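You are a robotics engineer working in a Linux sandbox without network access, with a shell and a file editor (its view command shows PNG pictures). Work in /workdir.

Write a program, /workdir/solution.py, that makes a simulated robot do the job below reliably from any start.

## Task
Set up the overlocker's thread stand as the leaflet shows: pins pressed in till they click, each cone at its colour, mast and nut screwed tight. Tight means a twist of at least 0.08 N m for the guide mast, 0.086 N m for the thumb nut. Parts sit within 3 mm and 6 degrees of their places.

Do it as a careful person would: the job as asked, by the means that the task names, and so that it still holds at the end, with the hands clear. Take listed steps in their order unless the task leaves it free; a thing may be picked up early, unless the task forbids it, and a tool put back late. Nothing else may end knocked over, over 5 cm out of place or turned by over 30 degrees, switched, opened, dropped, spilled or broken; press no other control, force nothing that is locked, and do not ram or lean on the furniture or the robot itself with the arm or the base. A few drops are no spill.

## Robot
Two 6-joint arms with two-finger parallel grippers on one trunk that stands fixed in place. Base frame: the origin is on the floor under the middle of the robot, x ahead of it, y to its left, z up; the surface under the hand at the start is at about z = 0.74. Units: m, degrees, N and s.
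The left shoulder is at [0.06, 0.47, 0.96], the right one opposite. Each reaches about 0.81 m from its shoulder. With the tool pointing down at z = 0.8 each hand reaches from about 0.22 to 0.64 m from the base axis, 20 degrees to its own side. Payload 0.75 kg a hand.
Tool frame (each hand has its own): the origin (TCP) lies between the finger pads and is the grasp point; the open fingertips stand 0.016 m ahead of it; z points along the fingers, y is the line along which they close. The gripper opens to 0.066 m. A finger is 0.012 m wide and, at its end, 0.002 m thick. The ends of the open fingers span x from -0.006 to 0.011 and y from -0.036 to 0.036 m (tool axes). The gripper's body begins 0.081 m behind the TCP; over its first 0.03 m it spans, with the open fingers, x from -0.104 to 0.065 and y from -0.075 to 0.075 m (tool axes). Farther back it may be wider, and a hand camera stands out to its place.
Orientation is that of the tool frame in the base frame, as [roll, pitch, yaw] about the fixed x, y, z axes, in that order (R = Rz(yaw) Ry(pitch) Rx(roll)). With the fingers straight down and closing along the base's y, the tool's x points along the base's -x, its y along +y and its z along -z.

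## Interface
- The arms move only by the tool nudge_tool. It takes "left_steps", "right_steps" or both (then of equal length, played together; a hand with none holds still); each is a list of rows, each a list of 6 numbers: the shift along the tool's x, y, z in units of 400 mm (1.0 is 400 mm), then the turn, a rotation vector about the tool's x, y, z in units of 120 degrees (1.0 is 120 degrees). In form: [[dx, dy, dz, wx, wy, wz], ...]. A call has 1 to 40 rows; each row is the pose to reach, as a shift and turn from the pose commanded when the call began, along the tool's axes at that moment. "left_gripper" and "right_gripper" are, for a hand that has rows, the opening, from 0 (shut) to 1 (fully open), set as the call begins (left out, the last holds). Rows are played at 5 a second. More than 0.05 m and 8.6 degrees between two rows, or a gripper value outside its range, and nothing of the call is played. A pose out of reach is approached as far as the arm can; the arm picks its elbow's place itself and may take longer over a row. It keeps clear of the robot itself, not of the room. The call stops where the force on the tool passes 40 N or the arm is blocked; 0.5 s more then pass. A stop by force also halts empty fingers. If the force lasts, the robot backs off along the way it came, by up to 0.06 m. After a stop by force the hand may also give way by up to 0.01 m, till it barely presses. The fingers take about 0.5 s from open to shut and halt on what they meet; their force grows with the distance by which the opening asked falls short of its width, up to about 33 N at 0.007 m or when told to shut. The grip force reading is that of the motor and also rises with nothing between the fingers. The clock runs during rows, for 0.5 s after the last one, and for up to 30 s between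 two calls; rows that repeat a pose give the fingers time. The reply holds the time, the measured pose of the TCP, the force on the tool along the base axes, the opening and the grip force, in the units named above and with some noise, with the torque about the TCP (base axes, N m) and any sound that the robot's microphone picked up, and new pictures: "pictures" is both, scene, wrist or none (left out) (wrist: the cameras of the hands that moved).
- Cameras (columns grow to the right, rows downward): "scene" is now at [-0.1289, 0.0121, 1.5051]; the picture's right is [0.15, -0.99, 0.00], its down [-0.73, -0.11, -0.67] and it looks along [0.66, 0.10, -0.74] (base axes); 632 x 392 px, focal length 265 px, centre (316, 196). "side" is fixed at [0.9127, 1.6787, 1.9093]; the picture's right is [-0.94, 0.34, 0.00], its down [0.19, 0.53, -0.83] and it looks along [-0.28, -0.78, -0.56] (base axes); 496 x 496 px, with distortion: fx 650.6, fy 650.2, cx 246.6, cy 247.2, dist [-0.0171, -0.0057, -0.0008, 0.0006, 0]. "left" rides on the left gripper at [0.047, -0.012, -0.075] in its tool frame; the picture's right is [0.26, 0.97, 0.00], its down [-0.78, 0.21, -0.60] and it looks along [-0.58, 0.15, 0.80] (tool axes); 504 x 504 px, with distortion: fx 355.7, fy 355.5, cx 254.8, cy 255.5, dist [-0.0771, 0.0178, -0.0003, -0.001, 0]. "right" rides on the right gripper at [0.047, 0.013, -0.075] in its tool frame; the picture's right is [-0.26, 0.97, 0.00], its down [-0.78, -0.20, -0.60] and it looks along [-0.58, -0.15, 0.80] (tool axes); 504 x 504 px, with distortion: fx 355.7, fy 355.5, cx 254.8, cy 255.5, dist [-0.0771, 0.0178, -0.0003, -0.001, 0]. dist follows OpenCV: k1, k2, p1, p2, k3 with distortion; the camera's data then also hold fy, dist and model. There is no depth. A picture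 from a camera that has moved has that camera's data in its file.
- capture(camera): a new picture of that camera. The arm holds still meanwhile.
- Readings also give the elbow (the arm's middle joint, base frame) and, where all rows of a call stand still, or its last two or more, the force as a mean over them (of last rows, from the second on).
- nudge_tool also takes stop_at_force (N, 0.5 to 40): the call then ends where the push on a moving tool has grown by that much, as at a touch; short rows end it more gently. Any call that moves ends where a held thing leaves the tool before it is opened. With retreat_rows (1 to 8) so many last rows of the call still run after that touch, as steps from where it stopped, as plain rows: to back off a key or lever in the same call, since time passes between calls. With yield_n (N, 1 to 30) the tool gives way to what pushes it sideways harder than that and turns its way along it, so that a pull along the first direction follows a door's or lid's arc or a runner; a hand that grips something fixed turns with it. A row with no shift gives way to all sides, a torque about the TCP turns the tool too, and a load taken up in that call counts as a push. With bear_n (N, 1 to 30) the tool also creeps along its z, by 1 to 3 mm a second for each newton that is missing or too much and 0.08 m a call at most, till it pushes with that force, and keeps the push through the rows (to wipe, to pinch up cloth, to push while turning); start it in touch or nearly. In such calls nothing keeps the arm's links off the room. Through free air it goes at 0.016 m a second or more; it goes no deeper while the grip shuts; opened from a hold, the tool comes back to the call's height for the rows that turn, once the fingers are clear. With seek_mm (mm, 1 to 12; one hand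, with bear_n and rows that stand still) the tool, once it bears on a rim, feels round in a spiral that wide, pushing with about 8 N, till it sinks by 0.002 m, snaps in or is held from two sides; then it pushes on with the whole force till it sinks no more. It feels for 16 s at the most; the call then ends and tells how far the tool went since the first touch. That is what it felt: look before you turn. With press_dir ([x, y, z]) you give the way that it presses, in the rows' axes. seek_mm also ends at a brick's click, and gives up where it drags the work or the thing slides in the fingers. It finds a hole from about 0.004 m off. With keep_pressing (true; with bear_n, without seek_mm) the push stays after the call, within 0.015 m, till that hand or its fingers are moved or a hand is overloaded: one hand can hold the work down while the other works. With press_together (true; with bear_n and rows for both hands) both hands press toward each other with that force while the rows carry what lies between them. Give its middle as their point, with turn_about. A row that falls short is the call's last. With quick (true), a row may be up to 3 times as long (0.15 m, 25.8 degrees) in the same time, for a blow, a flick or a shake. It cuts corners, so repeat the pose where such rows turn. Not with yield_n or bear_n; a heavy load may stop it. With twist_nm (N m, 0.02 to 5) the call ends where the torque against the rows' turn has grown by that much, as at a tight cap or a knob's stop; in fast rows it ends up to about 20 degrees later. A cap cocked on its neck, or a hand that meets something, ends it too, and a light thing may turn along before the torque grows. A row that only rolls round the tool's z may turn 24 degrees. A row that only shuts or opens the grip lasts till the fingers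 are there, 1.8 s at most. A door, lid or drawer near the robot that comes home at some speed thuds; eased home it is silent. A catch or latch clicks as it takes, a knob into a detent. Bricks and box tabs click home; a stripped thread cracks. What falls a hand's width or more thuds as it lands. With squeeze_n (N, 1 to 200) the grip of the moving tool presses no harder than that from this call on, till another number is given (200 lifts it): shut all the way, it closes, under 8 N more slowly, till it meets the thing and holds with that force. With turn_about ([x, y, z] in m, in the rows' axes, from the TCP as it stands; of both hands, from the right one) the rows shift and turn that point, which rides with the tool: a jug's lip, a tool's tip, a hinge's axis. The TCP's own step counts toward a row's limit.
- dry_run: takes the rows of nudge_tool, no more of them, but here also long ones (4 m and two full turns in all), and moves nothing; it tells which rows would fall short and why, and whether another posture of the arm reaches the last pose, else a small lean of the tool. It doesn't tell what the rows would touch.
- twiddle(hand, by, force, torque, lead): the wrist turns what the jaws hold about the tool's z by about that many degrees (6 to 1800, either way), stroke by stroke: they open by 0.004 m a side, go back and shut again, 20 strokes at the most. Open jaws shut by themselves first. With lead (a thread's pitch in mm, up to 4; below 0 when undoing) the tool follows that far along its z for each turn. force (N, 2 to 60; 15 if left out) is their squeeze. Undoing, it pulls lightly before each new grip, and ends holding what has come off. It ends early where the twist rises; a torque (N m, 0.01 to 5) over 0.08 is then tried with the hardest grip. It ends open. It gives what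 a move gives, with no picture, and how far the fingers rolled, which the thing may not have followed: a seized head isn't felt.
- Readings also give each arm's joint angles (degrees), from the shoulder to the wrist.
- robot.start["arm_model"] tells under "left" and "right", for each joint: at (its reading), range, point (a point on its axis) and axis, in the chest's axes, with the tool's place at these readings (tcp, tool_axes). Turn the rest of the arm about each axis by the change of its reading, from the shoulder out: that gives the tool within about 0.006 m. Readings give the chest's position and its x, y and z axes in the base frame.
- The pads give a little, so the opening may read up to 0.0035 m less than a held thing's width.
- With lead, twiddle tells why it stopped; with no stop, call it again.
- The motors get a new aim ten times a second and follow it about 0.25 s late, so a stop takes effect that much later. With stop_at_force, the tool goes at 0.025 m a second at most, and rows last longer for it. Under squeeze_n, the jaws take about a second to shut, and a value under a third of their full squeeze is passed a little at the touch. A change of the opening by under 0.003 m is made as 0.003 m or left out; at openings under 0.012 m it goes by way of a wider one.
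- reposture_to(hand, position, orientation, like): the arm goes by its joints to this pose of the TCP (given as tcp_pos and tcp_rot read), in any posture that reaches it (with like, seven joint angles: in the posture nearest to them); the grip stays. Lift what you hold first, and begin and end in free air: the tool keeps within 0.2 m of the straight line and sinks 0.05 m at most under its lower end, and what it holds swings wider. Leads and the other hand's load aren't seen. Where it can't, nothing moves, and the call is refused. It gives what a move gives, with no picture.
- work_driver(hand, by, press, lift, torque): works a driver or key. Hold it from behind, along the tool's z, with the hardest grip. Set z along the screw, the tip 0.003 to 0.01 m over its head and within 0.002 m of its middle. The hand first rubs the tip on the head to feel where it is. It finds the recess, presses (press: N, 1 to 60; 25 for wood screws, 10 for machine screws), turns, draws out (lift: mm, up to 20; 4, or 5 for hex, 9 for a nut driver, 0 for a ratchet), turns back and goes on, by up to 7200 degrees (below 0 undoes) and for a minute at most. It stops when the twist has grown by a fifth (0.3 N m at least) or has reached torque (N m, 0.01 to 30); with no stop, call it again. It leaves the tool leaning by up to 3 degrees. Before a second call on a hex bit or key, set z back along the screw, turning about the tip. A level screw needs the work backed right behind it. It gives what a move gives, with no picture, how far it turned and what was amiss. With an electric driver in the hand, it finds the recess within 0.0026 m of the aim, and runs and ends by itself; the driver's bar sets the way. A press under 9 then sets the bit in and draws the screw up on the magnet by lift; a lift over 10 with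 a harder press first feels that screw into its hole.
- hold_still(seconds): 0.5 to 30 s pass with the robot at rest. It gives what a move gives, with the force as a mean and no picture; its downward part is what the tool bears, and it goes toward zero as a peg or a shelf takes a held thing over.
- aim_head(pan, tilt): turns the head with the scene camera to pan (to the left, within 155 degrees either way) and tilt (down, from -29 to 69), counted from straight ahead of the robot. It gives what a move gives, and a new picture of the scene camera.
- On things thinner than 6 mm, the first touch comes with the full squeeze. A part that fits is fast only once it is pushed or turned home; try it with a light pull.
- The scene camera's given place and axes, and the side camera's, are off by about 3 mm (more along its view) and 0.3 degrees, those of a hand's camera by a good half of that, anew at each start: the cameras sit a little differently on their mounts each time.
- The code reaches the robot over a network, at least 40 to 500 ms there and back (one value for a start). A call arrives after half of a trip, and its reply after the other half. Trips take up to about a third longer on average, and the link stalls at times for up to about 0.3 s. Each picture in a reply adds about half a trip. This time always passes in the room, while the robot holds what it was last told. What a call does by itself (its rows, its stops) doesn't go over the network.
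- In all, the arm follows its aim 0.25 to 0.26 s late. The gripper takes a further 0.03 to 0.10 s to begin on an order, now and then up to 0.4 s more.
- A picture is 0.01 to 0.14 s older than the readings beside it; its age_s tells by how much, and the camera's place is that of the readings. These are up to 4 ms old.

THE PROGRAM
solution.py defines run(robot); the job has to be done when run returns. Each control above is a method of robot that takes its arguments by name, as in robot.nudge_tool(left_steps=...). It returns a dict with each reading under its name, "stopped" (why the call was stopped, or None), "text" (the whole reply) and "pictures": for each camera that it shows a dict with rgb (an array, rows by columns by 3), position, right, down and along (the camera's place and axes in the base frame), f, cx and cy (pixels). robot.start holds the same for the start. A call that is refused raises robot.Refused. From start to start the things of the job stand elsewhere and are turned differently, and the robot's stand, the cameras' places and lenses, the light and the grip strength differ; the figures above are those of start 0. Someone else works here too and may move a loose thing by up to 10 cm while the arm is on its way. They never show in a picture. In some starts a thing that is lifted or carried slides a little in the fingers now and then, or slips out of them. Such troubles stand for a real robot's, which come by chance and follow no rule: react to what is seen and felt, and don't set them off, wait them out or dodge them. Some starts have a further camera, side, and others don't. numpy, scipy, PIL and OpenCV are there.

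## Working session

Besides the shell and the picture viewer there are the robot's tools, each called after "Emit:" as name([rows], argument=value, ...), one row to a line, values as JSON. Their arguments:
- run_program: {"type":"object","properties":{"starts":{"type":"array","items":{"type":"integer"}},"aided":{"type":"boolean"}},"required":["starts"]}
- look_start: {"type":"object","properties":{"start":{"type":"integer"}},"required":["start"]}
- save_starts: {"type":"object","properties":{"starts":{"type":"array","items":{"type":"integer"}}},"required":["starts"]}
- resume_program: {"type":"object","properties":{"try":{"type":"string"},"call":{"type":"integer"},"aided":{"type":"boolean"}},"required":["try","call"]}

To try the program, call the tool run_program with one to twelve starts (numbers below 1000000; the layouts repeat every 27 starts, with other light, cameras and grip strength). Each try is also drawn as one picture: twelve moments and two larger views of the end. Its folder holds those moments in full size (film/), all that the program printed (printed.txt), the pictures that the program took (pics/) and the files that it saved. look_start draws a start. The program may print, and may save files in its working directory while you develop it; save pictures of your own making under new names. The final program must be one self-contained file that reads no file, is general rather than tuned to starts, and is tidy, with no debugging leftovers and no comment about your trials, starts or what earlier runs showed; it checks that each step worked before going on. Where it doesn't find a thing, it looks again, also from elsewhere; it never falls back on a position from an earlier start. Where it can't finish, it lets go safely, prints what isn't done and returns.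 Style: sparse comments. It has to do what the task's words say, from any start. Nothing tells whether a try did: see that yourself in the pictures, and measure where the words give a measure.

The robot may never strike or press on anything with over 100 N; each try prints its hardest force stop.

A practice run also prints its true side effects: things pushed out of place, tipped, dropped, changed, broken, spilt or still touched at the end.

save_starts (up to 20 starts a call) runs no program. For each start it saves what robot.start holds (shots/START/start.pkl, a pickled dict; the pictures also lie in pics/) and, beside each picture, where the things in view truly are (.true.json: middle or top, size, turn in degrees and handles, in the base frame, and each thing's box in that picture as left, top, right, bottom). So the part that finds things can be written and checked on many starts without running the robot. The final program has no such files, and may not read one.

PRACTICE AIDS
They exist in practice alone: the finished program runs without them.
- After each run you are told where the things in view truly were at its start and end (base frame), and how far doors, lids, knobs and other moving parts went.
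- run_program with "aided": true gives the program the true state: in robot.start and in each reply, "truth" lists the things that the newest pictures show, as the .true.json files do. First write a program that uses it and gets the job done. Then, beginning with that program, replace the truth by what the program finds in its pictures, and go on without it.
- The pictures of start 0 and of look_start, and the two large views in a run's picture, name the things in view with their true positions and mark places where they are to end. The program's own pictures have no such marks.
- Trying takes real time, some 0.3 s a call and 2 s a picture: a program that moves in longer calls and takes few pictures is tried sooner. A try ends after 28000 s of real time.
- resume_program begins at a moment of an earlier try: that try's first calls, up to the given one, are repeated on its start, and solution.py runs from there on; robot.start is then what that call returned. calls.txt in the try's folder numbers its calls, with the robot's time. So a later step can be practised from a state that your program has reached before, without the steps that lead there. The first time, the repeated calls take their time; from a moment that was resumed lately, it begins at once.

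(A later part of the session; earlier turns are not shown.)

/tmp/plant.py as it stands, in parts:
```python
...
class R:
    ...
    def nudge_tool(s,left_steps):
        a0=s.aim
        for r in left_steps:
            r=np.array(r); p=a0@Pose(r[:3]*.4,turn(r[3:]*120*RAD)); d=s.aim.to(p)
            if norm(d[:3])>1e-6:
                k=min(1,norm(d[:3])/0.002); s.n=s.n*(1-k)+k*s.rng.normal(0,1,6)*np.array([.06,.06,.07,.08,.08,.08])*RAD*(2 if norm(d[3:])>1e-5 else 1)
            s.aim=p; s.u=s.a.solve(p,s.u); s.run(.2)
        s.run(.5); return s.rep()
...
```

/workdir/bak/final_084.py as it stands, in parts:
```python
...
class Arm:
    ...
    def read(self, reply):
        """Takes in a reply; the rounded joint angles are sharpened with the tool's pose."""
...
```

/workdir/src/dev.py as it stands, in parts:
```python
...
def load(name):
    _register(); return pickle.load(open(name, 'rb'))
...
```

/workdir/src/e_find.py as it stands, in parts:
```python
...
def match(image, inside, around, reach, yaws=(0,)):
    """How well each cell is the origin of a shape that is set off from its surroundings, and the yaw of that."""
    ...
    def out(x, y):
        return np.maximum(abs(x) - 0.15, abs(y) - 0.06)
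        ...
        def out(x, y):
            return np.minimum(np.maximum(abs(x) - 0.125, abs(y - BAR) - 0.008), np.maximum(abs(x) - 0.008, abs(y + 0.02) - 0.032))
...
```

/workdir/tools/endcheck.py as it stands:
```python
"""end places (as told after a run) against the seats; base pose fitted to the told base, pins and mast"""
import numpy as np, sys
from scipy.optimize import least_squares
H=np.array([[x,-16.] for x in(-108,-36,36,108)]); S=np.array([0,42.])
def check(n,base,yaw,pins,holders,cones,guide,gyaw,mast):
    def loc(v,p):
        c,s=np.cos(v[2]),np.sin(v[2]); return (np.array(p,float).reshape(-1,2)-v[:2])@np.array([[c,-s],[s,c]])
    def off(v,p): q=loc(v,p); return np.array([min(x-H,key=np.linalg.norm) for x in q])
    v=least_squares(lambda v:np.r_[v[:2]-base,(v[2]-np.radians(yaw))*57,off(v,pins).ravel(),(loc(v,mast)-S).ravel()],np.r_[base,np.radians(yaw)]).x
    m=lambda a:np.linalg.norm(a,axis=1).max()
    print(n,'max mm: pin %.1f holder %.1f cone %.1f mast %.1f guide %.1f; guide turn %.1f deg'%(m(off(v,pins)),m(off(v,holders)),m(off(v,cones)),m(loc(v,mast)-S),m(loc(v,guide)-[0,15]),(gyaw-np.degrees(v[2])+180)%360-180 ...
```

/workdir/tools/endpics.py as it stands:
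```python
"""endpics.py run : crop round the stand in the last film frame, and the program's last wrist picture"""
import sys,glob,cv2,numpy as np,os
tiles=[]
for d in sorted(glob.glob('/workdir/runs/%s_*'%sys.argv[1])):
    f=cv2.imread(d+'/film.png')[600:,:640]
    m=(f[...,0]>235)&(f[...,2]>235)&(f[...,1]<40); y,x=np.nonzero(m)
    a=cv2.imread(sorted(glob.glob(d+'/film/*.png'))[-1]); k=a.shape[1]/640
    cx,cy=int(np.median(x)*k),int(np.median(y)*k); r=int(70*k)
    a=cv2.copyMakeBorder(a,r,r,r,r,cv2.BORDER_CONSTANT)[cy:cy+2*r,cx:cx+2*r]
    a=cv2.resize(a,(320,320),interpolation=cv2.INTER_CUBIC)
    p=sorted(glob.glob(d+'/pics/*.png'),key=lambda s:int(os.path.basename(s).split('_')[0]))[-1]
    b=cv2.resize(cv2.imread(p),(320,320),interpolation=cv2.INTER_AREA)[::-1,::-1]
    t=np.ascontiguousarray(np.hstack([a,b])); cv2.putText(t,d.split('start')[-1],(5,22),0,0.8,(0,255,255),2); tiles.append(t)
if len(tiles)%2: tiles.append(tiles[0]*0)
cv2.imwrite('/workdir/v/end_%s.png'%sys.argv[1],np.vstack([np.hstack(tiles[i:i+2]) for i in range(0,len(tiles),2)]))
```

```bash
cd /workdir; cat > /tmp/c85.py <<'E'
import sys; sys.path.insert(0,'tools')
from endcheck import check
check(140,(367,119),-79,[(330,221),(345,151),(373,9),(359,80)],[(358,80),(344,150),(331,221),(373,10)],[(331,220),(343,150),(359,81),(373,10)],(382,121),-78,(408,127))
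check(141,(351,53),-48,[(363,15),(268,123),(411,-39),(315,69)],[(315,69),(268,123),(364,15),(411,-39)],[(268,123),(315,69),(363,15),(411,-38)],(362,63),-49,(383,81))
check(142,(336,69),-63,[(273,159),(305,94),(337,30),(370,-35)],[(305,94),(338,29),(273,159),(370,-34)],[(274,159),(305,95),(338,30),(371,-34)],(349,76),-63,(373,88))
check(143,(400,75),-47,[(314,143),(413,38),(462,-15),(363,90)],[(412,38),(363,90),(462,-15),(314,142)],[(314,141),(363,89),(413,38),(462,-15)],(411,86),-47,(430,104))
check(144,(393,83),-54,[(443,-13),(401,45),(317,162),(359,103)],[(359,103),(401,46),(317,161),(443,-14)],[(317,162),(359,103),(401,46),(444,-13)],(406,93),-54,(427,108))
check(145,(445,87),48,[(385,-4),(529,158),(481,104),(433,50)],[(481,103),(433,49),(385,-3),(528,158)],[(386,-4),(433,50),(480,104),(529,158)],(433,98),48,(413,115))
check(146,(364,51),-33,[(446,-21),(325,57),(265,96),(386,18)],[(265,96),(325,57),(386,19),(447,-20)],[(265,97),(325,57),(387,19),(446,-19)],(372,64),-33,(387,87))
check(147,(366,86),-66,[(307,178),(366,46),(395,-19),(336,112)],[(396,-19),(366,46),(307,178),(336,112)],[(307,179),(336,111),(366,46),(396,-18)],(380,92),-65,(404,103))
E
python3 /tmp/c85.py; python3 tools/endpics.py 085; for s in 140 141 142 143 144 145 146 147; do echo "== $s $(cat runs/085_start$s/printed.txt | cut -c1-160)"; done; grep -n -B2 -A6 'snaps' src/g_hands.py
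```

```text
140 max mm: pin 0.6 holder 0.9 cone 1.6 mast 0.4 guide 0.5; guide turn 0.6 deg
141 max mm: pin 0.4 holder 0.9 cone 0.7 mast 0.5 guide 0.6; guide turn -0.5 deg
142 max mm: pin 0.5 holder 1.0 cone 1.4 mast 0.2 guide 0.1; guide turn 0.4 deg
143 max mm: pin 0.5 holder 0.8 cone 1.8 mast 0.4 guide 0.8; guide turn -0.2 deg
144 max mm: pin 0.5 holder 1.1 cone 1.1 mast 0.1 guide 1.1; guide turn 0.2 deg
145 max mm: pin 0.6 holder 1.0 cone 0.8 mast 0.6 guide 0.9; guide turn -0.4 deg
146 max mm: pin 0.3 holder 1.2 cone 1.9 mast 0.6 guide 0.4; guide turn -0.2 deg
147 max mm: pin 0.5 holder 0.9 cone 1.5 mast 0.0 guide 0.6; guide turn 0.9 deg
== 140 
== 141 
== 142 
== 143 Trying to bring the base into reach: the holder is not where it was.
== 144 Trying to put holder 3 of 4 in its place: the holder is not where it was.
== 145 
== 146 
== 147 Trying to put cone 1 of 4 in its place: the yellow cone is not where it was.
7-        self.robot = robot
8-        self.left, self.right = self.arms = [Arm(name, robot.start) for name in ("left", "right")]
9:        self.reply, self.snaps = robot.start, 0
10-
11-    def other(self, arm):
12-        return self.left if arm is self.right else self.right
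13-
14-    def take(self, reply):
15-        self.reply = reply
16:        self.snaps += "snap" in reply["text"]
17-        for arm in self.arms:
18-            before = arm.q
19-            arm.read(reply)
20-            arm.wound = np.clip(arm.wound - arm.q + before, -arm.band(), arm.band())
21-            if arm.held:
22-                arm.held.pose = arm.pose() @ arm.hold
```

View /workdir/v/end_085.png

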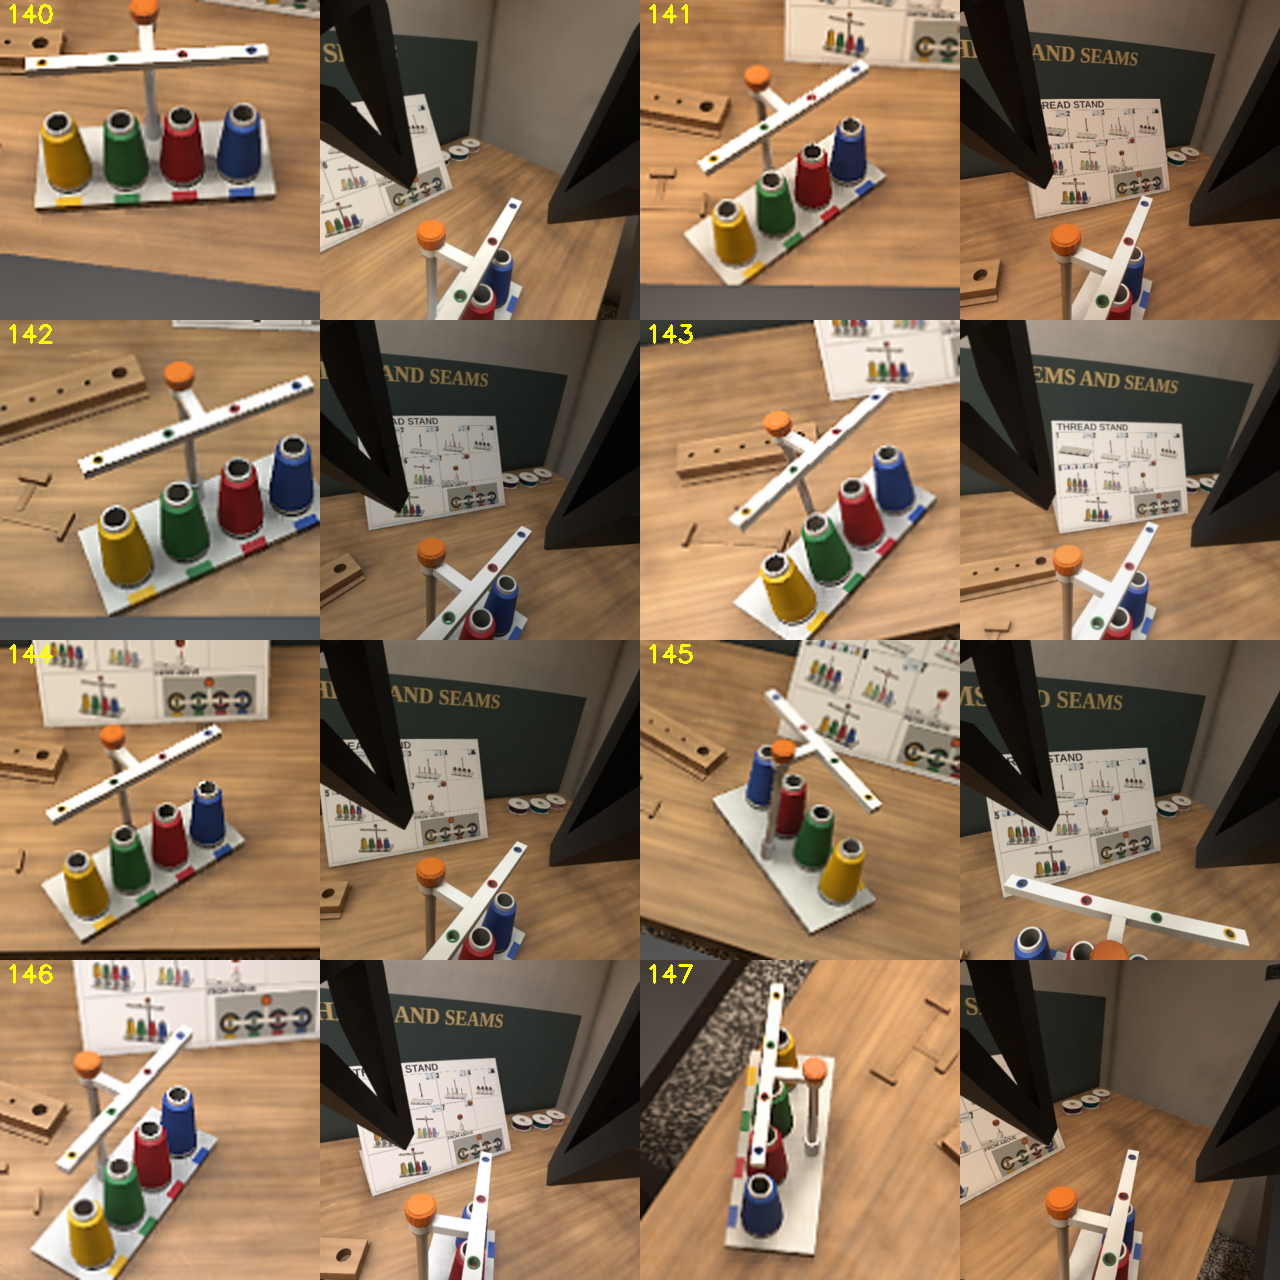

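```bash
cd /workdir && cat > /tmp/pz.py <<'E'
import glob,re,collections
C=collections.defaultdict(list)
for f in sorted(glob.glob('runs/0[4-8]*/out.txt')):
    heard=False
    for l in open(f):
        if l.startswith('STEP'): heard=False
        if 'HEARD' in l and 'snap' in l: heard=True
        m=re.match(r'  left pin T:[-\d.]+,[-\d.]+,z([-\d.]+)',l)
        if m: C[heard].append((round(float(m[1]),1),f[5:-8]))
for k,v in C.items(): print('clicked' if k else 'no click',len(v),sorted(collections.Counter(round(z) for z,_ in v).items()))
print([x for x in C[True] if x[0]>1.4][:12])
print([x for x in C[False] if x[0]<3][:12])
E
python3 /tmp/pz.py; grep -h 'tamped' runs/0[5-8]*/out.txt | wc -l;  grep -h -B6 'tamped' runs/0[5-8]*/out.txt | grep -E 'tamped|HEARD' | cut -c1-120 | head -40; ls runs/085_start143/pics | wc -l; head -3 runs/085_start143/calls.txt
```

```text
clicked 293 [(0, 240), (1, 50), (2, 3)]
no click 3 [(3, 1), (10, 1), (11, 1)]
[(2.0, '042_start7'), (2.0, '060_start83'), (2.0, '076_start92')]
[]
1
    HEARD 316 heard: snap
  tamped [-0.55  1.73 -0.05] True
380
1 1.8 s reposture_to
2 4.3 s reposture_to
3 5.2 s nudge_tool
```

```bash
cd /workdir && grep -h JUDGE runs/0[5-8]*/out.txt | grep -o ' p[-0-9]*,[-0-9]*,[-0-9]*/' | awk -F, '{print $3}' | sort | uniq -c; grep -l -E 'JUDGE.* p[-0-9]*,[-0-9]*,[2-9]/' runs/0[5-8]*/out.txt; ls runs/085_start143/pics | sed -n '1,400p' | tr '\n' ' ' | sed 's/\.png//g; s/\.json//g' | cut -c1-2500
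```

```text
      1 -45/
    201 0/
     33 1/
      5 2/
runs/076_start91/out.txt
runs/076_start92/out.txt
000_left 000_left 000_right 000_right 000_scene 000_scene 000_side 000_side 003_left 003_left 003_right 003_right 006_left 006_left 006_right 006_right 009_left 009_left 009_right 009_right 011_left 011_left 011_right 011_right 014_left 014_left 014_right 014_right 017_left 017_left 017_right 017_right 020_left 020_left 020_right 020_right 023_left 023_left 023_right 023_right 026_left 026_left 026_right 026_right 029_left 029_left 029_right 029_right 035_right 035_right 043_left 043_left 043_right 043_right 045_left 045_left 045_right 045_right 048_left 048_left 048_right 048_right 050_left 050_left 050_right 050_right 053_left 053_left 053_right 053_right 055_left 055_left 055_right 055_right 061_left 061_left 061_right 061_right 065_right 065_right 080_right 080_right 093_left 093_left 1014_left 1014_left 1014_right 1014_right 1021_left 1021_left 1021_right 1021_right 1024_right 1024_right 1037_left 1037_left 1037_right 1037_right 104_left 104_left 1062_left 1062_left 1062_right 1062_right 1065_left 1065_left 1065_right 1065_right 1068_left 1068_left 1087_left 1087_left 1116_left 1116_left 1135_left 1135_left 1153_left 1153_left 115_right 115_right 1168_left 1168_left 1184_left 1184_left 1202_left 1202_left 1217_left 1217_left 1240_left 1240_left 152_left 152_left 152_right 152_right 154_left 154_left 154_right 154_right 158_left 158_left 169_left 169_left 179_left 179_left 190_left 190_left 201_left 201_left 241_left 241_left 241_right 241_right 244_left 244_left 244_right 244_right 248_left 248_left 269_left 269_left 269_right 269_right 272_left 272_left 272_right 272_right 276_left 276_left 278_left 278_left 290_left 290_left 290_right 290_right 292_right 292_right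 314_left 314_left 314_right 314_right 316_right 316_right 340_left 340_left 340_right 340_right 343_right 343_right 361_left 361_left 361_right 361_right 364_left 364_left 364_right 364_right 412_left 412_left 415_left 415_left 427_left 427_left 427_right 427_right 453_left 453_left 453_right 453_right 458_left 458_left 460_left 460_left 471_left 471_left 471_right 471_right 497_left 497_left 497_right 497_right 500_left 500_left 502_left 502_left 515_left 515_left 515_right 515_right 542_left 542_left 542_right 542_right 546_left 546_left 548_left 548_left 560_left 560_left 560_right 560_right 582_left 582_left 582_right 582_right 586_left 586_left 596_left 596_left 596_right 596_right 598_left 598_left 629_left 629_left 629_right 629_right 631_left 631_left 635_right 635_right 649_left 6
```

```bash
cd /workdir && for r in 042_start7 060_start83 076_start92; do echo "=== $r"; grep -n -B16 -E 'left pin T:[-0-9.]+,[-0-9.]+,z2\.0' runs/$r/out.txt | grep -E 'press|HEARD|left pin|sits|try' | cut -c1-150; grep JUDGE runs/$r/out.txt | cut -c1-220; done; echo; echo "=== typical"; grep -n -B16 -E 'left pin T' runs/083_start126/out.txt | grep -E 'press|HEARD|left pin|try' | cut -c1-150 | head -40; grep -n -A14 'def relax' src/*.py; sed -n 412,455p runs/085_start143/calls.txt | awk '{printf "%s:%s:%s ", $1,$2,$4}'
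```

```text
=== 042_start7
408-  try 0 [-0.11 -0.12 -3.66] [ 0.1 -0.7  3. ]
409-  press 3.0 [-1.45 -0.91 -0.41] [0.99 0.56] [-3.6 12.9  3. ]
410-  press 5.5 [-1.18 -0.76 -4.18] [2.01 1.2 ] [-3.1 11.2  5. ]
411-  press 8.0 [-0.4  -0.23 -5.86] [2.83 1.73] [-4.2 10.6  8.7]
412-  press 10.5 [-0.01 -0.04 -6.87] [3.11 1.89] [-3.4  8.1 11.5]
413-    HEARD 442 heard: snap
414-  press 13.0 [  0.45   0.41 -10.43] [3.12 1.92] [ 0.1 -7.   9.4]
417-  sits pin 68 0.85 [-0.1   0.01  2.75] [-0.18  0.42  0.  ] T:0.5,-0.0,z-0.7,tilt1/0.5
419:  left pin T:0.7,0.1,z2.0,tilt1/0.0
JUDGE h-0,-1,0/0 h1,-1,0/0 h0,-1,0/0 h1,-2,0/0 m1,-0,0/0 c-1,-0,-0/0 c2,-1,-0/0 c1,0,-0/0 c1,-2,-0/0 p0,0,0/0 p0,-1,0/0 p-0,-0,2/0 p-0,-1,0/0 g-1,-0,-0/0y-3 n1,-0,-0/0
=== 060_start83
164-  try [-0.   -0.12 -3.54] [ 4.1 -5.7  1.8]
165-  press 3.0 [-3.34  2.03 -2.03] [ 2.64 -1.35] [-7.9 13.5  4.1]
166-  press 5.5 [-2.13  0.88 -5.32] [ 4.98 -2.77] [-10.2  15.3   8.6]
167-    HEARD 209 heard: snap
168-  press 8.0 [-1.53  0.43 -9.35] [ 6.48 -3.39] [-8.7 10.4 10.6]
171-  sits pin 70 0.85 [-0.1  -0.24  2.35] [-0.45 -1.04  0.  ] T:-0.2,-0.3,z-0.3,tilt1/1.1
173:  left pin T:-1.1,-0.2,z2.0,tilt1/0.0
JUDGE h1,-1,0/0 h1,-0,0/0 h-0,-0,0/0 h1,-0,0/0 m0,-0,0/0 c1,1,-0/0 c1,2,-0/0 c-0,-0,-0/0 c1,0,-0/0 p1,-0,0/0 p1,-0,0/0 p0,-1,1/0 p0,1,1/0 g1,1,-0/0y2 n0,-0,-0/0
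=== 076_start92
205-  try [ 0.35  0.2  -3.94] [ 2.5 -9.3  1.3]
206-  press 3.0 [-2.3   3.5  -0.41] [ 1.58 -2.38] [-4.6  7.4  4.8]
207-  press 5.5 [-1.4   1.63 -4.76] [ 3.19 -4.83] [-8.3 15.7  6.2]
208-  press 8.0 [-0.1   0.58 -6.3 ] [ 4.17 -5.97] [-9.  14.9 10.9]
209-    HEARD 267 heard: snap
210-  press 10.5 [  0.08   0.75 -10.45] [ 4.24 -6.38] [-6.8 13.7 13.4]
213-  sits pin 80 0.93 [ 0.1  -0.13  2.96] [-1.16 -0.06  0.  ] T:-0.2,0.0,z-1.0,tilt1/1.2
215:  left pin T:-0.1,0.8,z2.0,tilt1/0.0
JUDGE h-0,0,0/0 h-0,0,0/0 h1,0,0/0 h0,-0,0/0 m-0,0,0/0 c1,1,-0/0 c-0,0,-0/0 c1,2,-0/0 c0,-0,-0/0 p0,-0,2/0 p-0,0,0/0 p-0,0,1/0 p0,-0,0/0 g-0,0,-0/0y0 n-0,0,-0/0

=== typical
204-  try [-0.02  0.1  -3.55] [ 0.2 -0.7  5.1]
205-  press 3.0 [-0.16 -0.25 -2.51] [0.07 0.25] [ 1.  -1.   6.4]
206-  press 5.5 [-0.52  0.14 -4.72] [0.18 0.43] [-1.6  0.   6.3]
207-  press 8.0 [-0.84  0.43 -6.17] [0.54 0.33] [ 0.4 -2.4 10.9]
208-    HEARD 277 heard: snap
209-  press 10.5 [-1.34  1.41 -9.81] [1.13 0.03] [0.3 0.7 9.4]
214:  left pin T:-0.9,0.6,z1.0,tilt1/0.0
247-  try [-0.03  0.38 -3.61] [1.4 1.4 4.2]
248-  press 3.0 [-0.87  0.24 -2.12] [ 0.45 -0.11] [1.3 1.5 6.2]
249-  press 5.5 [-1.19  0.78 -5.4 ] [ 1.06 -0.28] [-1.9  2.   6.6]
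250-  press 8.0 [-1.2   1.54 -8.56] [ 1.89 -0.83] [-3.   3.3  9.1]
251-    HEARD 318 heard: snap
252-  press 10.5 [ -0.69   0.99 -10.69] [ 2.73 -1.91] [-5.2  5.3 11.8]
257:  left pin T:-0.7,0.8,z-0.0,tilt1/0.0
288-  try [ 0.03  0.39 -3.7 ] [ 1.2 -2.8  4.7]
289-  press 3.0 [-2.55  1.04 -3.53] [ 1.19 -0.06] [-1.5 -0.6  4.9]
290-  press 5.5 [-2.38  1.11 -5.54] [ 2.97 -0.78] [-2.1 -0.1 10.2]
291-    HEARD 356 heard: snap
292-  press 8.0 [ -1.68   0.5  -10.37] [ 4.64 -1.56] [-6.1  6.4  8.8]
297:  left pin T:-0.5,0.0,z-0.0,tilt1/0.0
346-  try [ 0.2  -0.08 -3.54] [-1.8  2.4  2. ]
347-  press 3.0 [ 0.14  0.05 -1.24] [-0.17  0.17] [-0.5 -0.3  7.4]
348-  press 5.5 [-0.32  0.67 -5.05] [-0.27  0.13] [-6.1  9.2  8.7]
349-  press 8.0 [ 0.11  0.56 -6.43] [-0.04 -0.34] [-5.1  8.5 11.9]
350-    HEARD 430 heard: snap
351-  press 10.5 [ -0.56   1.35 -10.45] [-0.12 -0.73] [-4.   5.5 14.9]
356:  left pin T:-0.4,1.2,z-0.0,tilt1/0.0
src/i_handle.py:426:    def relax(self, arm):
src/i_handle.py-427-        self.play({arm: [arm.q - arm.lag(arm.q, 0)] * 2})
src/i_handle.py-428-
src/i_handle.py-429-
412:1063.2:nudge_tool 413:1064.4:nudge_tool 414:1065.5:nudge_tool 415:1066.6:nudge_tool 416:1069.0:nudge_tool 417:1071.9:nudge_tool 418:1076.9:nudge_tool 419:1081.9:nudge_tool 420:1082.8:nudge_tool 421:1084.8:nudge_tool 422:1086.0:nudge_tool 423:1087.1:nudge_tool 424:1088.2:nudge_tool 425:1089.3:nudge_tool 426:1092.8:nudge_tool 427:1096.4:nudge_tool 428:1099.9:nudge_tool 429:1103.4:nudge_tool 430:1107.0:nudge_tool 431:1110.5:nudge_tool 432:1114.0:nudge_tool 433:1117.5:nudge_tool 434:1121.1:nudge_tool 435:1124.6:nudge_tool 436:1128.1:nudge_tool 437:1129.2:nudge_tool 438:1130.5:nudge_tool 439:1131.8:nudge_tool 440:1133.1:nudge_tool 441:1134.4:nudge_tool 442:1135.5:nudge_tool 443:1137.0:nudge_tool 444:1139.2:nudge_tool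 445:1140.1:nudge_tool 446:1145.8:nudge_tool 447:1153.8:nudge_tool 448:1154.7:nudge_tool 449:1160.0:nudge_tool 450:1160.9:nudge_tool 451:1163.2:nudge_tool 452:1165.1:nudge_tool 453:1166.4:nudge_tool 454:1167.7:nudge_tool 455:1168.8:nudge_tool 
```

```bash
cd /workdir && python3 - <<'E'
import json,glob,re
for n in (364,412,415,427,453,458,460,471,497,500,502,515,542,546,548,560,582):
    d=json.load(open(f'runs/085_start143/pics/{n}_left.json'))
    print(n,{k:(v if not isinstance(v,list) else [round(x,3) for x in v]) for k,v in d.items() if k in('position','clock','time','t','age_s')})
print(d.keys())
E
sed -n 385,560p runs/085_start143/calls.txt | awk '{printf "%s:%.1f%s ", $1,$2-p,($4=="nudge_tool"?"":"["$4"]"); p=$2}'; echo; sed -n 24,103p src/g_hands.py
```

```text
364 {'position': [0.339, 0.028, 0.961], 'age_s': 0.047}
412 {'position': [0.572, 0.33, 0.911], 'age_s': 0.03}
415 {'position': [0.513, 0.194, 0.906], 'age_s': 0.031}
427 {'position': [0.297, 0.05, 0.903], 'age_s': 0.025}
453 {'position': [0.27, 0.036, 0.906], 'age_s': 0.048}
458 {'position': [0.618, 0.46, 0.909], 'age_s': 0.041}
460 {'position': [0.529, 0.309, 0.925], 'age_s': 0.034}
471 {'position': [0.241, 0.145, 0.92], 'age_s': 0.034}
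497 {'position': [0.219, 0.153, 0.924], 'age_s': 0.044}
500 {'position': [0.594, 0.415, 0.914], 'age_s': 0.051}
502 {'position': [0.531, 0.272, 0.929], 'age_s': 0.02}
515 {'position': [0.341, 0.03, 0.92], 'age_s': 0.044}
542 {'position': [0.321, 0.029, 0.924], 'age_s': 0.025}
546 {'position': [0.602, 0.378, 0.907], 'age_s': 0.02}
548 {'position': [0.514, 0.209, 0.907], 'age_s': 0.051}
560 {'position': [0.382, -0.001, 0.903], 'age_s': 0.023}
582 {'position': [0.356, 0.004, 0.905], 'age_s': 0.02}
dict_keys(['position', 'right', 'down', 'along', 'f', 'cx', 'cy', 'fy', 'dist', 'model', 'age_s'])
385:992.5 386:3.5 387:3.6 388:3.6 389:3.5 390:3.5 391:3.6 392:3.5 393:3.6 394:1.1 395:1.1 396:1.4 397:1.3 398:1.3 399:1.3 400:1.2 401:1.5 402:2.1 403:0.9 404:6.0 405:9.0 406:1.9 407:0.9 408:5.3 409:0.9 410:2.1 411:1.7 412:1.3 413:1.2 414:1.1 415:1.1 416:2.4 417:2.9 418:5.0 419:5.0 420:0.9 421:2.0 422:1.2 423:1.1 424:1.1 425:1.1 426:3.5 427:3.6 428:3.5 429:3.5 430:3.6 431:3.5 432:3.5 433:3.5 434:3.6 435:3.5 436:3.5 437:1.1 438:1.3 439:1.3 440:1.3 441:1.3 442:1.1 443:1.5 444:2.2 445:0.9 446:5.7 447:8.0 448:0.9 449:5.3 450:0.9 451:2.3 452:1.9 453:1.3 454:1.3 455:1.1 456:1.3 457:1.1 458:2.4 459:2.9 460:6.7 461:4.7 462:0.9 463:2.1 464:1.1 465:1.1 466:3.6 467:3.5 468:3.5 469:3.6 470:3.5 471:3.6 472:3.5 473:3.5 474:3.6 475:3.5 476:3.5 477:3.5 478:3.6 479:3.5 480:1.1 481:1.4 482:1.3 483:1.3 484:1.4 485:1.1 486:1.5 487:2.2 488:0.9 489:5.1 490:8.8 491:0.9 492:0.9 493:6.3 494:0.9 495:2.3 496:1.7 497:1.1 498:1.2 499:1.1 500:1.1 501:2.4 502:2.9 503:7.5 504:4.6 505:0.9 506:2.1 507:1.1 508:1.1 509:3.5 510:3.6 511:3.5 512:3.6 513:3.5 514:3.5 515:3.6 516:3.5 517:3.5 518:3.6 519:3.6 520:1.2 521:1.3 522:1.3 523:1.4 524:1.1 525:1.5 526:2.2 527:0.9 528:9.0 529:6.9 530:0.9 531:2.0 532:1.8 533:1.1 534:1.1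 535:1.1 536:3.1 537:2.2 538:8.3 539:4.6 540:0.9 541:2.4 542:1.0 543:2.2 544:2.0 545:1.2 546:1.1 547:1.3 548:3.5 549:3.5 550:3.5 551:3.6 552:3.5 553:3.5 554:3.6 555:3.5 556:3.5 557:3.6 558:3.5 559:3.5 560:3.6 
    def send(self, poses, **options):
        """Plays rows to the given commanded poses. Returns whether the call was stopped or fell short."""
        self.take(self.robot.nudge_tool(**{arm.name + "_steps": arm.steps(p) for arm, p in poses.items()}, **options))
        stopped = bool(self.reply["stopped"]) or "out of reach" in self.reply["text"]
        for arm, p in poses.items():
            arm.aim = p[-1]
            if stopped:
                arm.lose_aim()
        if "left the tool" in self.reply["text"] and any(arm.held for arm in poses):
            self.take(self.robot.hold_still(seconds=1.5))
        for arm in self.arms:
            if arm.held and arm.opening < 0.45 * arm.held.width(HANDLING[arm.held.kind].height):
                part, arm.held = arm.held, None
                part.pose = flat(*part.pose.p[:2], part.pose.yaw)
                raise Trouble(f"the {part} has slipped out of the fingers")
        return stopped

    def play(self, commands, **options):
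        """Sends joint commands, a list for each arm. Returns whether it stopped early."""
        poses = {arm: arm.rows(c) for arm, c in commands.items()}
        n = max(map(len, poses.values()))
        poses = {arm: p + p[-1:] * (n - len(p)) for arm, p in poses.items()}
        return any(self.send({arm: p[k:k + 40] for arm, p in poses.items()}, **options) for k in range(0, n, 40))

    def follow(self, paths, learn=True, rest=3, **options):
        """Runs joint paths with sag and friction allowed for."""
        led = {arm: arm.lead(path) for arm, path in paths.items()}
        stopped = self.play({arm: c + c[-1:] * rest for arm, (c, _) in led.items()}, **options)
        for arm, path in paths.items():
            arm.wound = np.where(led[arm][1], 0.9 * arm.way * arm.band(), arm.wound)
            if learn and not stopped:
                arm.learn(path[-1], led[arm][1])
        return stopped

    def shift(self, arm, by, rows=2):
        """Moves the commanded pose without turning it. How the joints follow shows how far they are wound up."""
        before, arm.wound = arm.q, arm.wound + arm.led_by(by)
        if self.send({arm: [arm.aim.moved(by)] * rows}):
            raise Trouble("the hand was stopped")
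        seen = np.clip((arm.q - before) / np.expm1((0.5 + 0.2 * rows) / CREEP), -arm.band(), arm.band())
        arm.wound += (seen - arm.wound) * np.where(abs(arm.q - before) > 0.11 * RAD, 1, 0.5 * (rows > 2))

    def creep(self, arm, point, goal, way, beyond=0.0, fine=False):
        """Leads a point of the tool along a way to the goal and the distance beyond, in steps that each undo the drift of the last.

        It ends early where the point is held up. Returns how far the point is past the goal."""
        owed, patience = 0, 5
        for _ in range(40):
            miss = goal - arm.pose()(point)
            ahead = miss @ way
            drift = miss - way * ahead
            note("      creep", miss * 1e3, round(owed * 1e3, 1), arm.force)  #D
            if ahead + beyond < 0.0005 or owed > 0.004 + max(ahead, 0) or owed > 0.0012 and arm.force[2] > 10:
                break
            step, rows = min(ahead + beyond, np.clip(0.5 * (ahead - 0.002), 0.002, 0.003)), 2
            if fine and -0.0015 < ahead < 0.0045:
                step, rows = 0.0009, 14
                if patience and 0.0008 < ahead < 0.002 and norm(drift) > 0.0003:
                    step, patience = 0, patience - 1
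            self.shift(arm, arm.shift_for(point, 0.9 * drift + way * step, way, 0.5 + 0.2 * rows), rows)
            owed = max(0.9 * owed + step - ahead + (goal - arm.pose()(point)) @ way, 0)
        return (arm.pose()(point) - goal) @ way

    def grip(self, arm, width, wait=4, **options):
        self.send({arm: [arm.aim] * wait}, **{arm.name + "_gripper": min(width / OPEN, 1.0)}, **options)

    def look(self, *arms):
        """Views from the hands' cameras, with the readings of the same moment."""
        self.send({arm: [arm.aim] for arm in arms}, pictures="wrist")
        return [View(self.reply["pictures"][arm.name], arm, self.other(arm)) for arm in arms]

    def regain_aim(self, arm, q):
        """Goes to the joint angles by an absolute command, so that the commanded pose is known again."""
        pose = arm.chain(q)[0]
        self.take(self.robot.reposture_to(hand=arm.name, position=pose.p.tolist(), like=np.insert(q / RAD, 2, 0).tolist(),
                                          orientation=Rotation.from_matrix(pose.R).as_euler("xyz", degrees=True).tolist()))
        arm.aim, arm.unsure = pose, False
        arm.bias[0] = 0
```

```bash
cd /workdir && sed -n 556,576p runs/085_start143/calls.txt | awk '{printf "%s:%.1f ", $1,$2-p; p=$2}'; echo; cat > solution.py <<'E'
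import numpy as np
from scipy.spatial.transform import Rotation as Ro
def run(robot):
    def pins(tag, r):
        c = robot.capture(camera="left")
        print(tag, r["left_tcp_pos"], r["left_contact_force"], r["left_opening"], [l for l in r["text"].split("\n") if "heard" in l],
              [(t["centre"], t["tilt"]) for t in c["truth"] if t["name"] == "spool pin" and t["centre"][1] < 0.01])
    r = robot.start
    pins("start", r)
    R = Ro.from_euler("xyz", r["left_tcp_rot"], degrees=True).as_matrix()
    def go(dz, **kw):
        row = list(R.T @ [0, 0, dz] / 0.4) + [0, 0, 0]
        return robot.nudge_tool(left_steps=[row] * 3, **kw)
    down = 0
    for k in range(12):
        r = go(-0.002); down += 0.002
        pins("down %d" % (down * 1e3), r)
        if r["left_contact_force"][2] > 15: break
    for k in range(30):
        r = go(0.002); down -= 0.002
        pins("back %d" % (down * 1e3), r)
        if r["left_tcp_pos"][2] > robot.start["left_tcp_pos"][2] + 0.008: break
    for k in range(30):
        r = go(-0.002); down += 0.002
        pins("again %d" % (down * 1e3), r)
        if r["left_contact_force"][2] > 15: break
E
```

```text
556:1444.6 557:3.6 558:3.5 559:3.5 560:3.6 561:3.6 562:3.5 563:3.5 564:3.5 565:3.5 566:3.6 567:3.5 568:3.5 569:3.5 570:3.6 571:1.9 572:1.0 573:2.5 574:0.9 575:2.3 576:8.9 
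```

Emit:
resume_program(try="085_start143", call=524, aided=true)

```text
start 143: the program ran to its end; ended at 1472 s after 145 calls; force stops 0; side effects: cone pin2 is still touched; picture: runs/086_start143/film.png
truly, at the start (base frame, m): stand base middle [0.466, -0.127, 0.756], turned -91.0 degrees; cone holder middle [0.32, -0.276, 0.757], turned -33.0 degrees; overlock cone middle [0.664, -0.453, 0.792], turned -147.0 degrees; cone holder middle [0.336, -0.108, 0.757], turned -7.0 degrees; overlock cone middle [0.414, -0.373, 0.792], turned -174.0 degrees; cone holder middle [0.624, -0.09, 0.757], turned 25.0 degrees; overlock cone middle [0.457, -0.528, 0.792], turned 124.0 degrees; cone holder middle [0.621, -0.26, 0.757], turned 147.0 degrees; overlock cone middle [0.546, -0.405, 0.792], turned -118.0 degrees; thread guide middle [0.451, 0.268, 0.752], turned -76.0 degrees; spool pin middle [0.623, 0.291, 0.791], turned -90.0 degrees; spool pin middle [0.623, 0.251, 0.791], turned -90.0 degrees; spool pin middle [0.623, 0.211, 0.791], turned -90.0 degrees; spool pin middle [0.623, 0.171, 0.791], turned -90.0 degrees; guide mast middle [0.624, 0.123, 0.858], turned -90.0 degrees; thumb nut middle [0.339, -0.404, 0.75], turned -140.0 degrees
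truly, at the end (base frame, m): stand base middle [0.4, 0.075, 0.756], turned -47.0 degrees; cone holder middle [0.572, 0.477, 0.757], turned -106.0 degrees; overlock cone middle [0.664, -0.453, 0.792], turned -147.0 degrees; cone holder middle [0.525, 0.37, 0.757], turned 77.0 degrees; overlock cone middle [0.414, -0.373, 0.792], turned -174.0 degrees; cone holder middle [0.624, -0.09, 0.757], turned 25.0 degrees; overlock cone middle [0.457, -0.528, 0.792], turned 124.0 degrees; cone holder middle [0.621, -0.26, 0.757], turned 147.0 degrees; overlock cone middle [0.546, -0.405, 0.792], turned -118.0 degrees; thread guide middle [0.451, 0.268, 0.752], turned -76.0 degrees; spool pin middle [0.314, 0.143, 0.79], turned -88.0 degrees; spool pin middle [0.413, 0.038, 0.789], turned -76.0 degrees; spool pin middle [0.468, -0.016, 0.795], turned -122.0 degrees; spool pin middle [0.364, 0.09, 0.789], turned -51.0 degrees; guide mast middle [0.431, 0.104, 0.87], turned -40.0 degrees; thumb nut middle [0.339, -0.404, 0.75], turned -140.0 degrees
7], 5)]
again -28 [0.454, -0.0023, 0.8348] [0.2, -3.3, -6.0] 0.0067 [] [([0.459, -0.015, 0.798], 5)]
again -26 [0.4552, -0.0029, 0.8361] [5.7, -13.5, -5.5] 0.0067 [] [([0.459, -0.015, 0.799], 4)]
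again -24 [0.4555, -0.003, 0.8367] [6.8, -14.1, -4.4] 0.0064 [] [([0.46, -0.015, 0.8], 4)]
again -22 [0.4561, -0.0033, 0.8371] [5.9, -12.0, -4.9] 0.0064 [] [([0.46, -0.015, 0.801], 4)]
again -20 [0.4562, -0.0032, 0.8373] [2.5, -7.9, -3.3] 0.0064 [] [([0.46, -0.015, 0.801], 4)]
again -18 [0.4568, -0.0034, 0.8374] [6.2, -12.2, -2.5] 0.0067 [] [([0.461, -0.016, 0.801], 3)]
again -16 [0.457, -0.0033, 0.8375] [2.3, -6.1, -2.4] 0.0067 [] [([0.461, -0.016, 0.801], 3)]
again -14 [0.4582, -0.0034, 0.8378] [5.9, -10.7, -0.6] 0.0067 [] [([0.461, -0.016, 0.801], 3)]
again -12 [0.4583, -0.0033, 0.8378] [-1.7, 1.9, -1.1] 0.0067 [] [([0.462, -0.016, 0.801], 3)]
again -10 [0.4585, -0.0033, 0.8379] [-3.5, 1.8, -1.5] 0.0067 [] [([0.462, -0.016, 0.801], 3)]
again -8 [0.4606, -0.0037, 0.8383] [3.0, -6.4, 2.0] 0.0067 [] [([0.463, -0.016, 0.802], 2)]
again -6 [0.4612, -0.0038, 0.8383] [4.3, -9.4, 2.8] 0.0067 [] [([0.463, -0.016, 0.802], 2)]
again -4 [0.4617, -0.0037, 0.8382] [1.9, -4.8, 4.2] 0.0067 [] [([0.464, -0.016, 0.802], 2)]
again -2 [0.4625, -0.0034, 0.8382] [3.2, -8.1, 4.8] 0.0067 [] [([0.464, -0.016, 0.802], 2)]
again 0 [0.4627, -0.0034, 0.8382] [1.3, -2.2, 5.2] 0.0067 [] [([0.464, -0.016, 0.802], 2)]
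again 2 [0.4633, -0.0037, 0.8379] [1.5, -2.4, 5.1] 0.0067 [] [([0.464, -0.016, 0.802], 2)]
again 4 [0.4638, -0.0037, 0.8381] [1.8, -2.9, 5.6] 0.0067 [] [([0.465, -0.016, 0.802], 3)]
again 6 [0.4646, -0.0038, 0.838] [0.1, 1.7, 7.1] 0.0067 [] [([0.465, -0.016, 0.802], 3)]
again 8 [0.465, -0.0038, 0.8379] [-3.0, 5.0, 7.0] 0.0067 [] [([0.465, -0.016, 0.802], 4)]
again 10 [0.4653, -0.004, 0.8376] [-3.5, 6.2, 8.7] 0.0067 [] [([0.465, -0.017, 0.802], 4)]
again 12 [0.4657, -0.004, 0.8339] [0.4, 0.4, 7.5] 0.0067 [] [([0.465, -0.017, 0.798], 4)]
again 14 [0.4659, -0.0041, 0.8335] [-0.4, 2.2, 6.9] 0.0067 [] [([0.465, -0.017, 0.797], 5)]
again 16 [0.4663, -0.0039, 0.8331] [-1.6, 3.6, 9.3] 0.0064 [] [([0.466, -0.017, 0.797], 5)]
again 18 [0.4665, -0.0039, 0.8326] [0.3, 1.8, 9.9] 0.0064 [] [([0.466, -0.017, 0.797], 5)]
again 20 [0.4669, -0.0041, 0.8322] [-2.0, 3.8, 10.3] 0.0067 [] [([0.466, -0.017, 0.796], 5)]
again 22 [0.4693, -0.0029, 0.8312] [-1.4, 5.0, 11.4] 0.0064 [] [([0.467, -0.016, 0.796], 7)]
again 24 [0.4697, -0.0031, 0.8307] [-4.2, 9.5, 12.2] 0.0064 [] [([0.468, -0.016, 0.795], 7)]
```

```bash
cd /workdir && cp solution.py tools/probe86.py && cp bak/final_084.py solution.py && head -48 runs/086_start143/printed.txt | cut -c1-130
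```

```text
start [0.459, -0.0013, 0.8268] [-9.2, 14.1, -5.3] 0.0067 [] [([0.462, -0.015, 0.791], 1)]
down 2 [0.459, -0.0015, 0.8269] [-8.8, 11.3, -3.6] 0.0064 [] [([0.462, -0.015, 0.791], 1)]
down 4 [0.459, -0.0018, 0.8269] [-8.4, 12.4, -1.7] 0.0064 [] [([0.462, -0.015, 0.791], 1)]
down 6 [0.4595, -0.0022, 0.827] [-6.4, 8.1, -0.5] 0.0064 [] [([0.462, -0.015, 0.791], 1)]
down 8 [0.4602, -0.0029, 0.8269] [-4.6, 5.5, 2.3] 0.0064 [] [([0.462, -0.016, 0.791], 2)]
down 10 [0.4609, -0.0035, 0.827] [-3.2, 4.0, 3.1] 0.0064 [] [([0.463, -0.016, 0.791], 2)]
down 12 [0.4614, -0.0035, 0.8269] [-7.1, 9.5, 4.5] 0.0064 [] [([0.463, -0.016, 0.791], 2)]
down 14 [0.4619, -0.0033, 0.8268] [-8.2, 11.3, 5.6] 0.0064 [] [([0.463, -0.016, 0.791], 2)]
down 16 [0.4624, -0.0038, 0.8268] [-6.2, 8.2, 6.9] 0.0064 [] [([0.463, -0.016, 0.791], 3)]
down 18 [0.4633, -0.004, 0.8267] [-9.6, 11.7, 9.7] 0.0064 [] [([0.464, -0.016, 0.791], 3)]
down 20 [0.4635, -0.004, 0.8266] [-11.7, 16.4, 11.2] 0.0064 [] [([0.464, -0.016, 0.791], 4)]
down 22 [0.4637, -0.0038, 0.8263] [-10.9, 11.8, 13.4] 0.0064 [] [([0.464, -0.016, 0.791], 4)]
down 24 [0.4638, -0.0038, 0.8262] [-14.8, 19.7, 14.4] 0.0064 [] [([0.464, -0.016, 0.791], 4)]
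back 22 [0.464, -0.0037, 0.8262] [-7.6, 9.0, 15.1] 0.0064 [] [([0.464, -0.016, 0.791], 4)]
back 20 [0.464, -0.0036, 0.8262] [-7.6, 7.9, 13.3] 0.0064 [] [([0.464, -0.016, 0.791], 4)]
back 18 [0.464, -0.0035, 0.8262] [-7.5, 8.2, 11.6] 0.0064 [] [([0.464, -0.016, 0.791], 4)]
back 16 [0.464, -0.0034, 0.8262] [-6.3, 7.2, 9.3] 0.0064 [] [([0.464, -0.016, 0.791], 4)]
back 14 [0.464, -0.0033, 0.8263] [-4.7, 6.9, 6.8] 0.0064 [] [([0.464, -0.016, 0.791], 4)]
back 12 [0.4641, -0.0034, 0.8263] [-3.2, 5.4, 5.4] 0.0064 [] [([0.464, -0.016, 0.791], 4)]
back 10 [0.464, -0.0033, 0.8264] [-1.4, 3.7, 3.5] 0.0064 [] [([0.464, -0.016, 0.791], 3)]
back 8 [0.4639, -0.0032, 0.8264] [-1.2, 2.3, 1.7] 0.0064 [] [([0.464, -0.016, 0.791], 3)]
back 6 [0.4638, -0.0031, 0.8265] [0.7, 1.9, 0.1] 0.0064 [] [([0.464, -0.016, 0.791], 3)]
back 4 [0.463, -0.0024, 0.8265] [-5.4, 9.1, -1.5] 0.0064 [] [([0.464, -0.016, 0.791], 3)]
back 2 [0.4628, -0.0025, 0.8266] [-1.1, 2.6, -2.4] 0.0064 [] [([0.464, -0.016, 0.791], 2)]
back 0 [0.4627, -0.0025, 0.8267] [4.4, -3.6, -3.1] 0.0064 [] [([0.464, -0.016, 0.791], 2)]
back -2 [0.4619, -0.0022, 0.8269] [-1.1, 2.4, -3.6] 0.0064 [] [([0.463, -0.015, 0.791], 2)]
back -4 [0.4614, -0.0022, 0.827] [0.7, 0.0, -5.5] 0.0064 [] [([0.463, -0.015, 0.791], 1)]
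back -6 [0.4607, -0.002, 0.8271] [-2.9, 4.9, -5.4] 0.0064 [] [([0.463, -0.015, 0.791], 1)]
back -8 [0.4604, -0.0023, 0.8272] [4.4, -4.8, -6.4] 0.0064 [] [([0.462, -0.015, 0.791], 1)]
back -10 [0.4603, -0.0021, 0.8271] [4.7, -4.5, -7.4] 0.0064 [] [([0.462, -0.015, 0.791], 1)]
back -12 [0.4598, -0.0021, 0.8272] [4.2, -5.9, -8.1] 0.0064 [] [([0.462, -0.015, 0.791], 1)]
back -14 [0.4588, -0.0018, 0.8272] [2.3, -3.5, -8.4] 0.0064 [] [([0.462, -0.015, 0.791], 1)]
back -16 [0.4585, -0.0015, 0.8275] [-1.1, 0.6, -9.5] 0.0067 [] [([0.461, -0.015, 0.791], 1)]
back -18 [0.458, -0.0014, 0.8277] [3.3, -4.4, -10.9] 0.0067 [] [([0.461, -0.015, 0.791], 2)]
back -20 [0.4575, -0.0012, 0.8278] [4.0, -7.0, -11.6] 0.0067 [] [([0.461, -0.015, 0.791], 2)]
back -22 [0.4568, -0.0009, 0.8279] [0.3, -0.8, -11.5] 0.0067 [] [([0.46, -0.014, 0.791], 3)]
back -24 [0.4562, -0.0012, 0.8284] [5.0, -8.1, -13.6] 0.0067 [] [([0.46, -0.014, 0.792], 3)]
back -26 [0.4559, -0.0011, 0.8287] [5.4, -8.6, -13.4] 0.0067 [] [([0.46, -0.014, 0.792], 3)]
back -28 [0.4549, -0.0008, 0.8289] [1.4, -2.3, -16.2] 0.0067 [] [([0.459, -0.014, 0.792], 4)]
back -30 [0.4542, -0.0006, 0.8292] [2.3, -4.4, -17.6] 0.0067 [] [([0.459, -0.014, 0.792], 5)]
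back -32 [0.4539, -0.0004, 0.8296] [1.6, -2.8, -17.2] 0.0067 [] [([0.459, -0.014, 0.793], 5)]
back -34 [0.4536, -0.0004, 0.8304] [1.7, -4.4, -16.6] 0.0067 [] [([0.459, -0.014, 0.793], 5)]
back -36 [0.4532, -0.0005, 0.8308] [0.7, -3.3, -16.6] 0.0067 [] [([0.459, -0.014, 0.794], 5)]
again -34 [0.4532, -0.0004, 0.8315] [0.0, -3.6, -15.1] 0.0067 [] [([0.458, -0.014, 0.795], 5)]
again -32 [0.4529, -0.001, 0.8321] [0.7, -4.8, -13.0] 0.0067 [] [([0.458, -0.014, 0.795], 5)]
again -30 [0.4532, -0.0016, 0.8335] [1.4, -6.5, -8.6] 0.0067 [] [([0.459, -0.014, 0.797], 5)]
again -28 [0.454, -0.0023, 0.8348] [0.2, -3.3, -6.0] 0.0067 [] [([0.459, -0.015, 0.798], 5)]
again -26 [0.4552, -0.0029, 0.8361] [5.7, -13.5, -5.5] 0.0067 [] [([0.459, -0.015, 0.799], 4)]
```

```bash
cd /workdir && md5sum solution.py bak/final_084.py runs/084_start132/solution.py runs/085_start147/solution.py && python3 -c "import ast;ast.parse(open('solution.py').read());print('parses')" && grep -c -E '#D|note\(|truth|pickle|open\(' solution.py; grep -h 'Not done' runs/08[45]_*/printed.txt | wc -l; grep -h -o -E 'slipped|not where it was' runs/08[45]_*/printed.txt | sort | uniq -c
```

```text
18a955b2f205dad2260916796931105f  solution.py
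18a955b2f205dad2260916796931105f  bak/final_084.py
18a955b2f205dad2260916796931105f  runs/084_start132/solution.py
18a955b2f205dad2260916796931105f  runs/085_start147/solution.py
parses
0
0
      8 not where it was
      2 slipped
```

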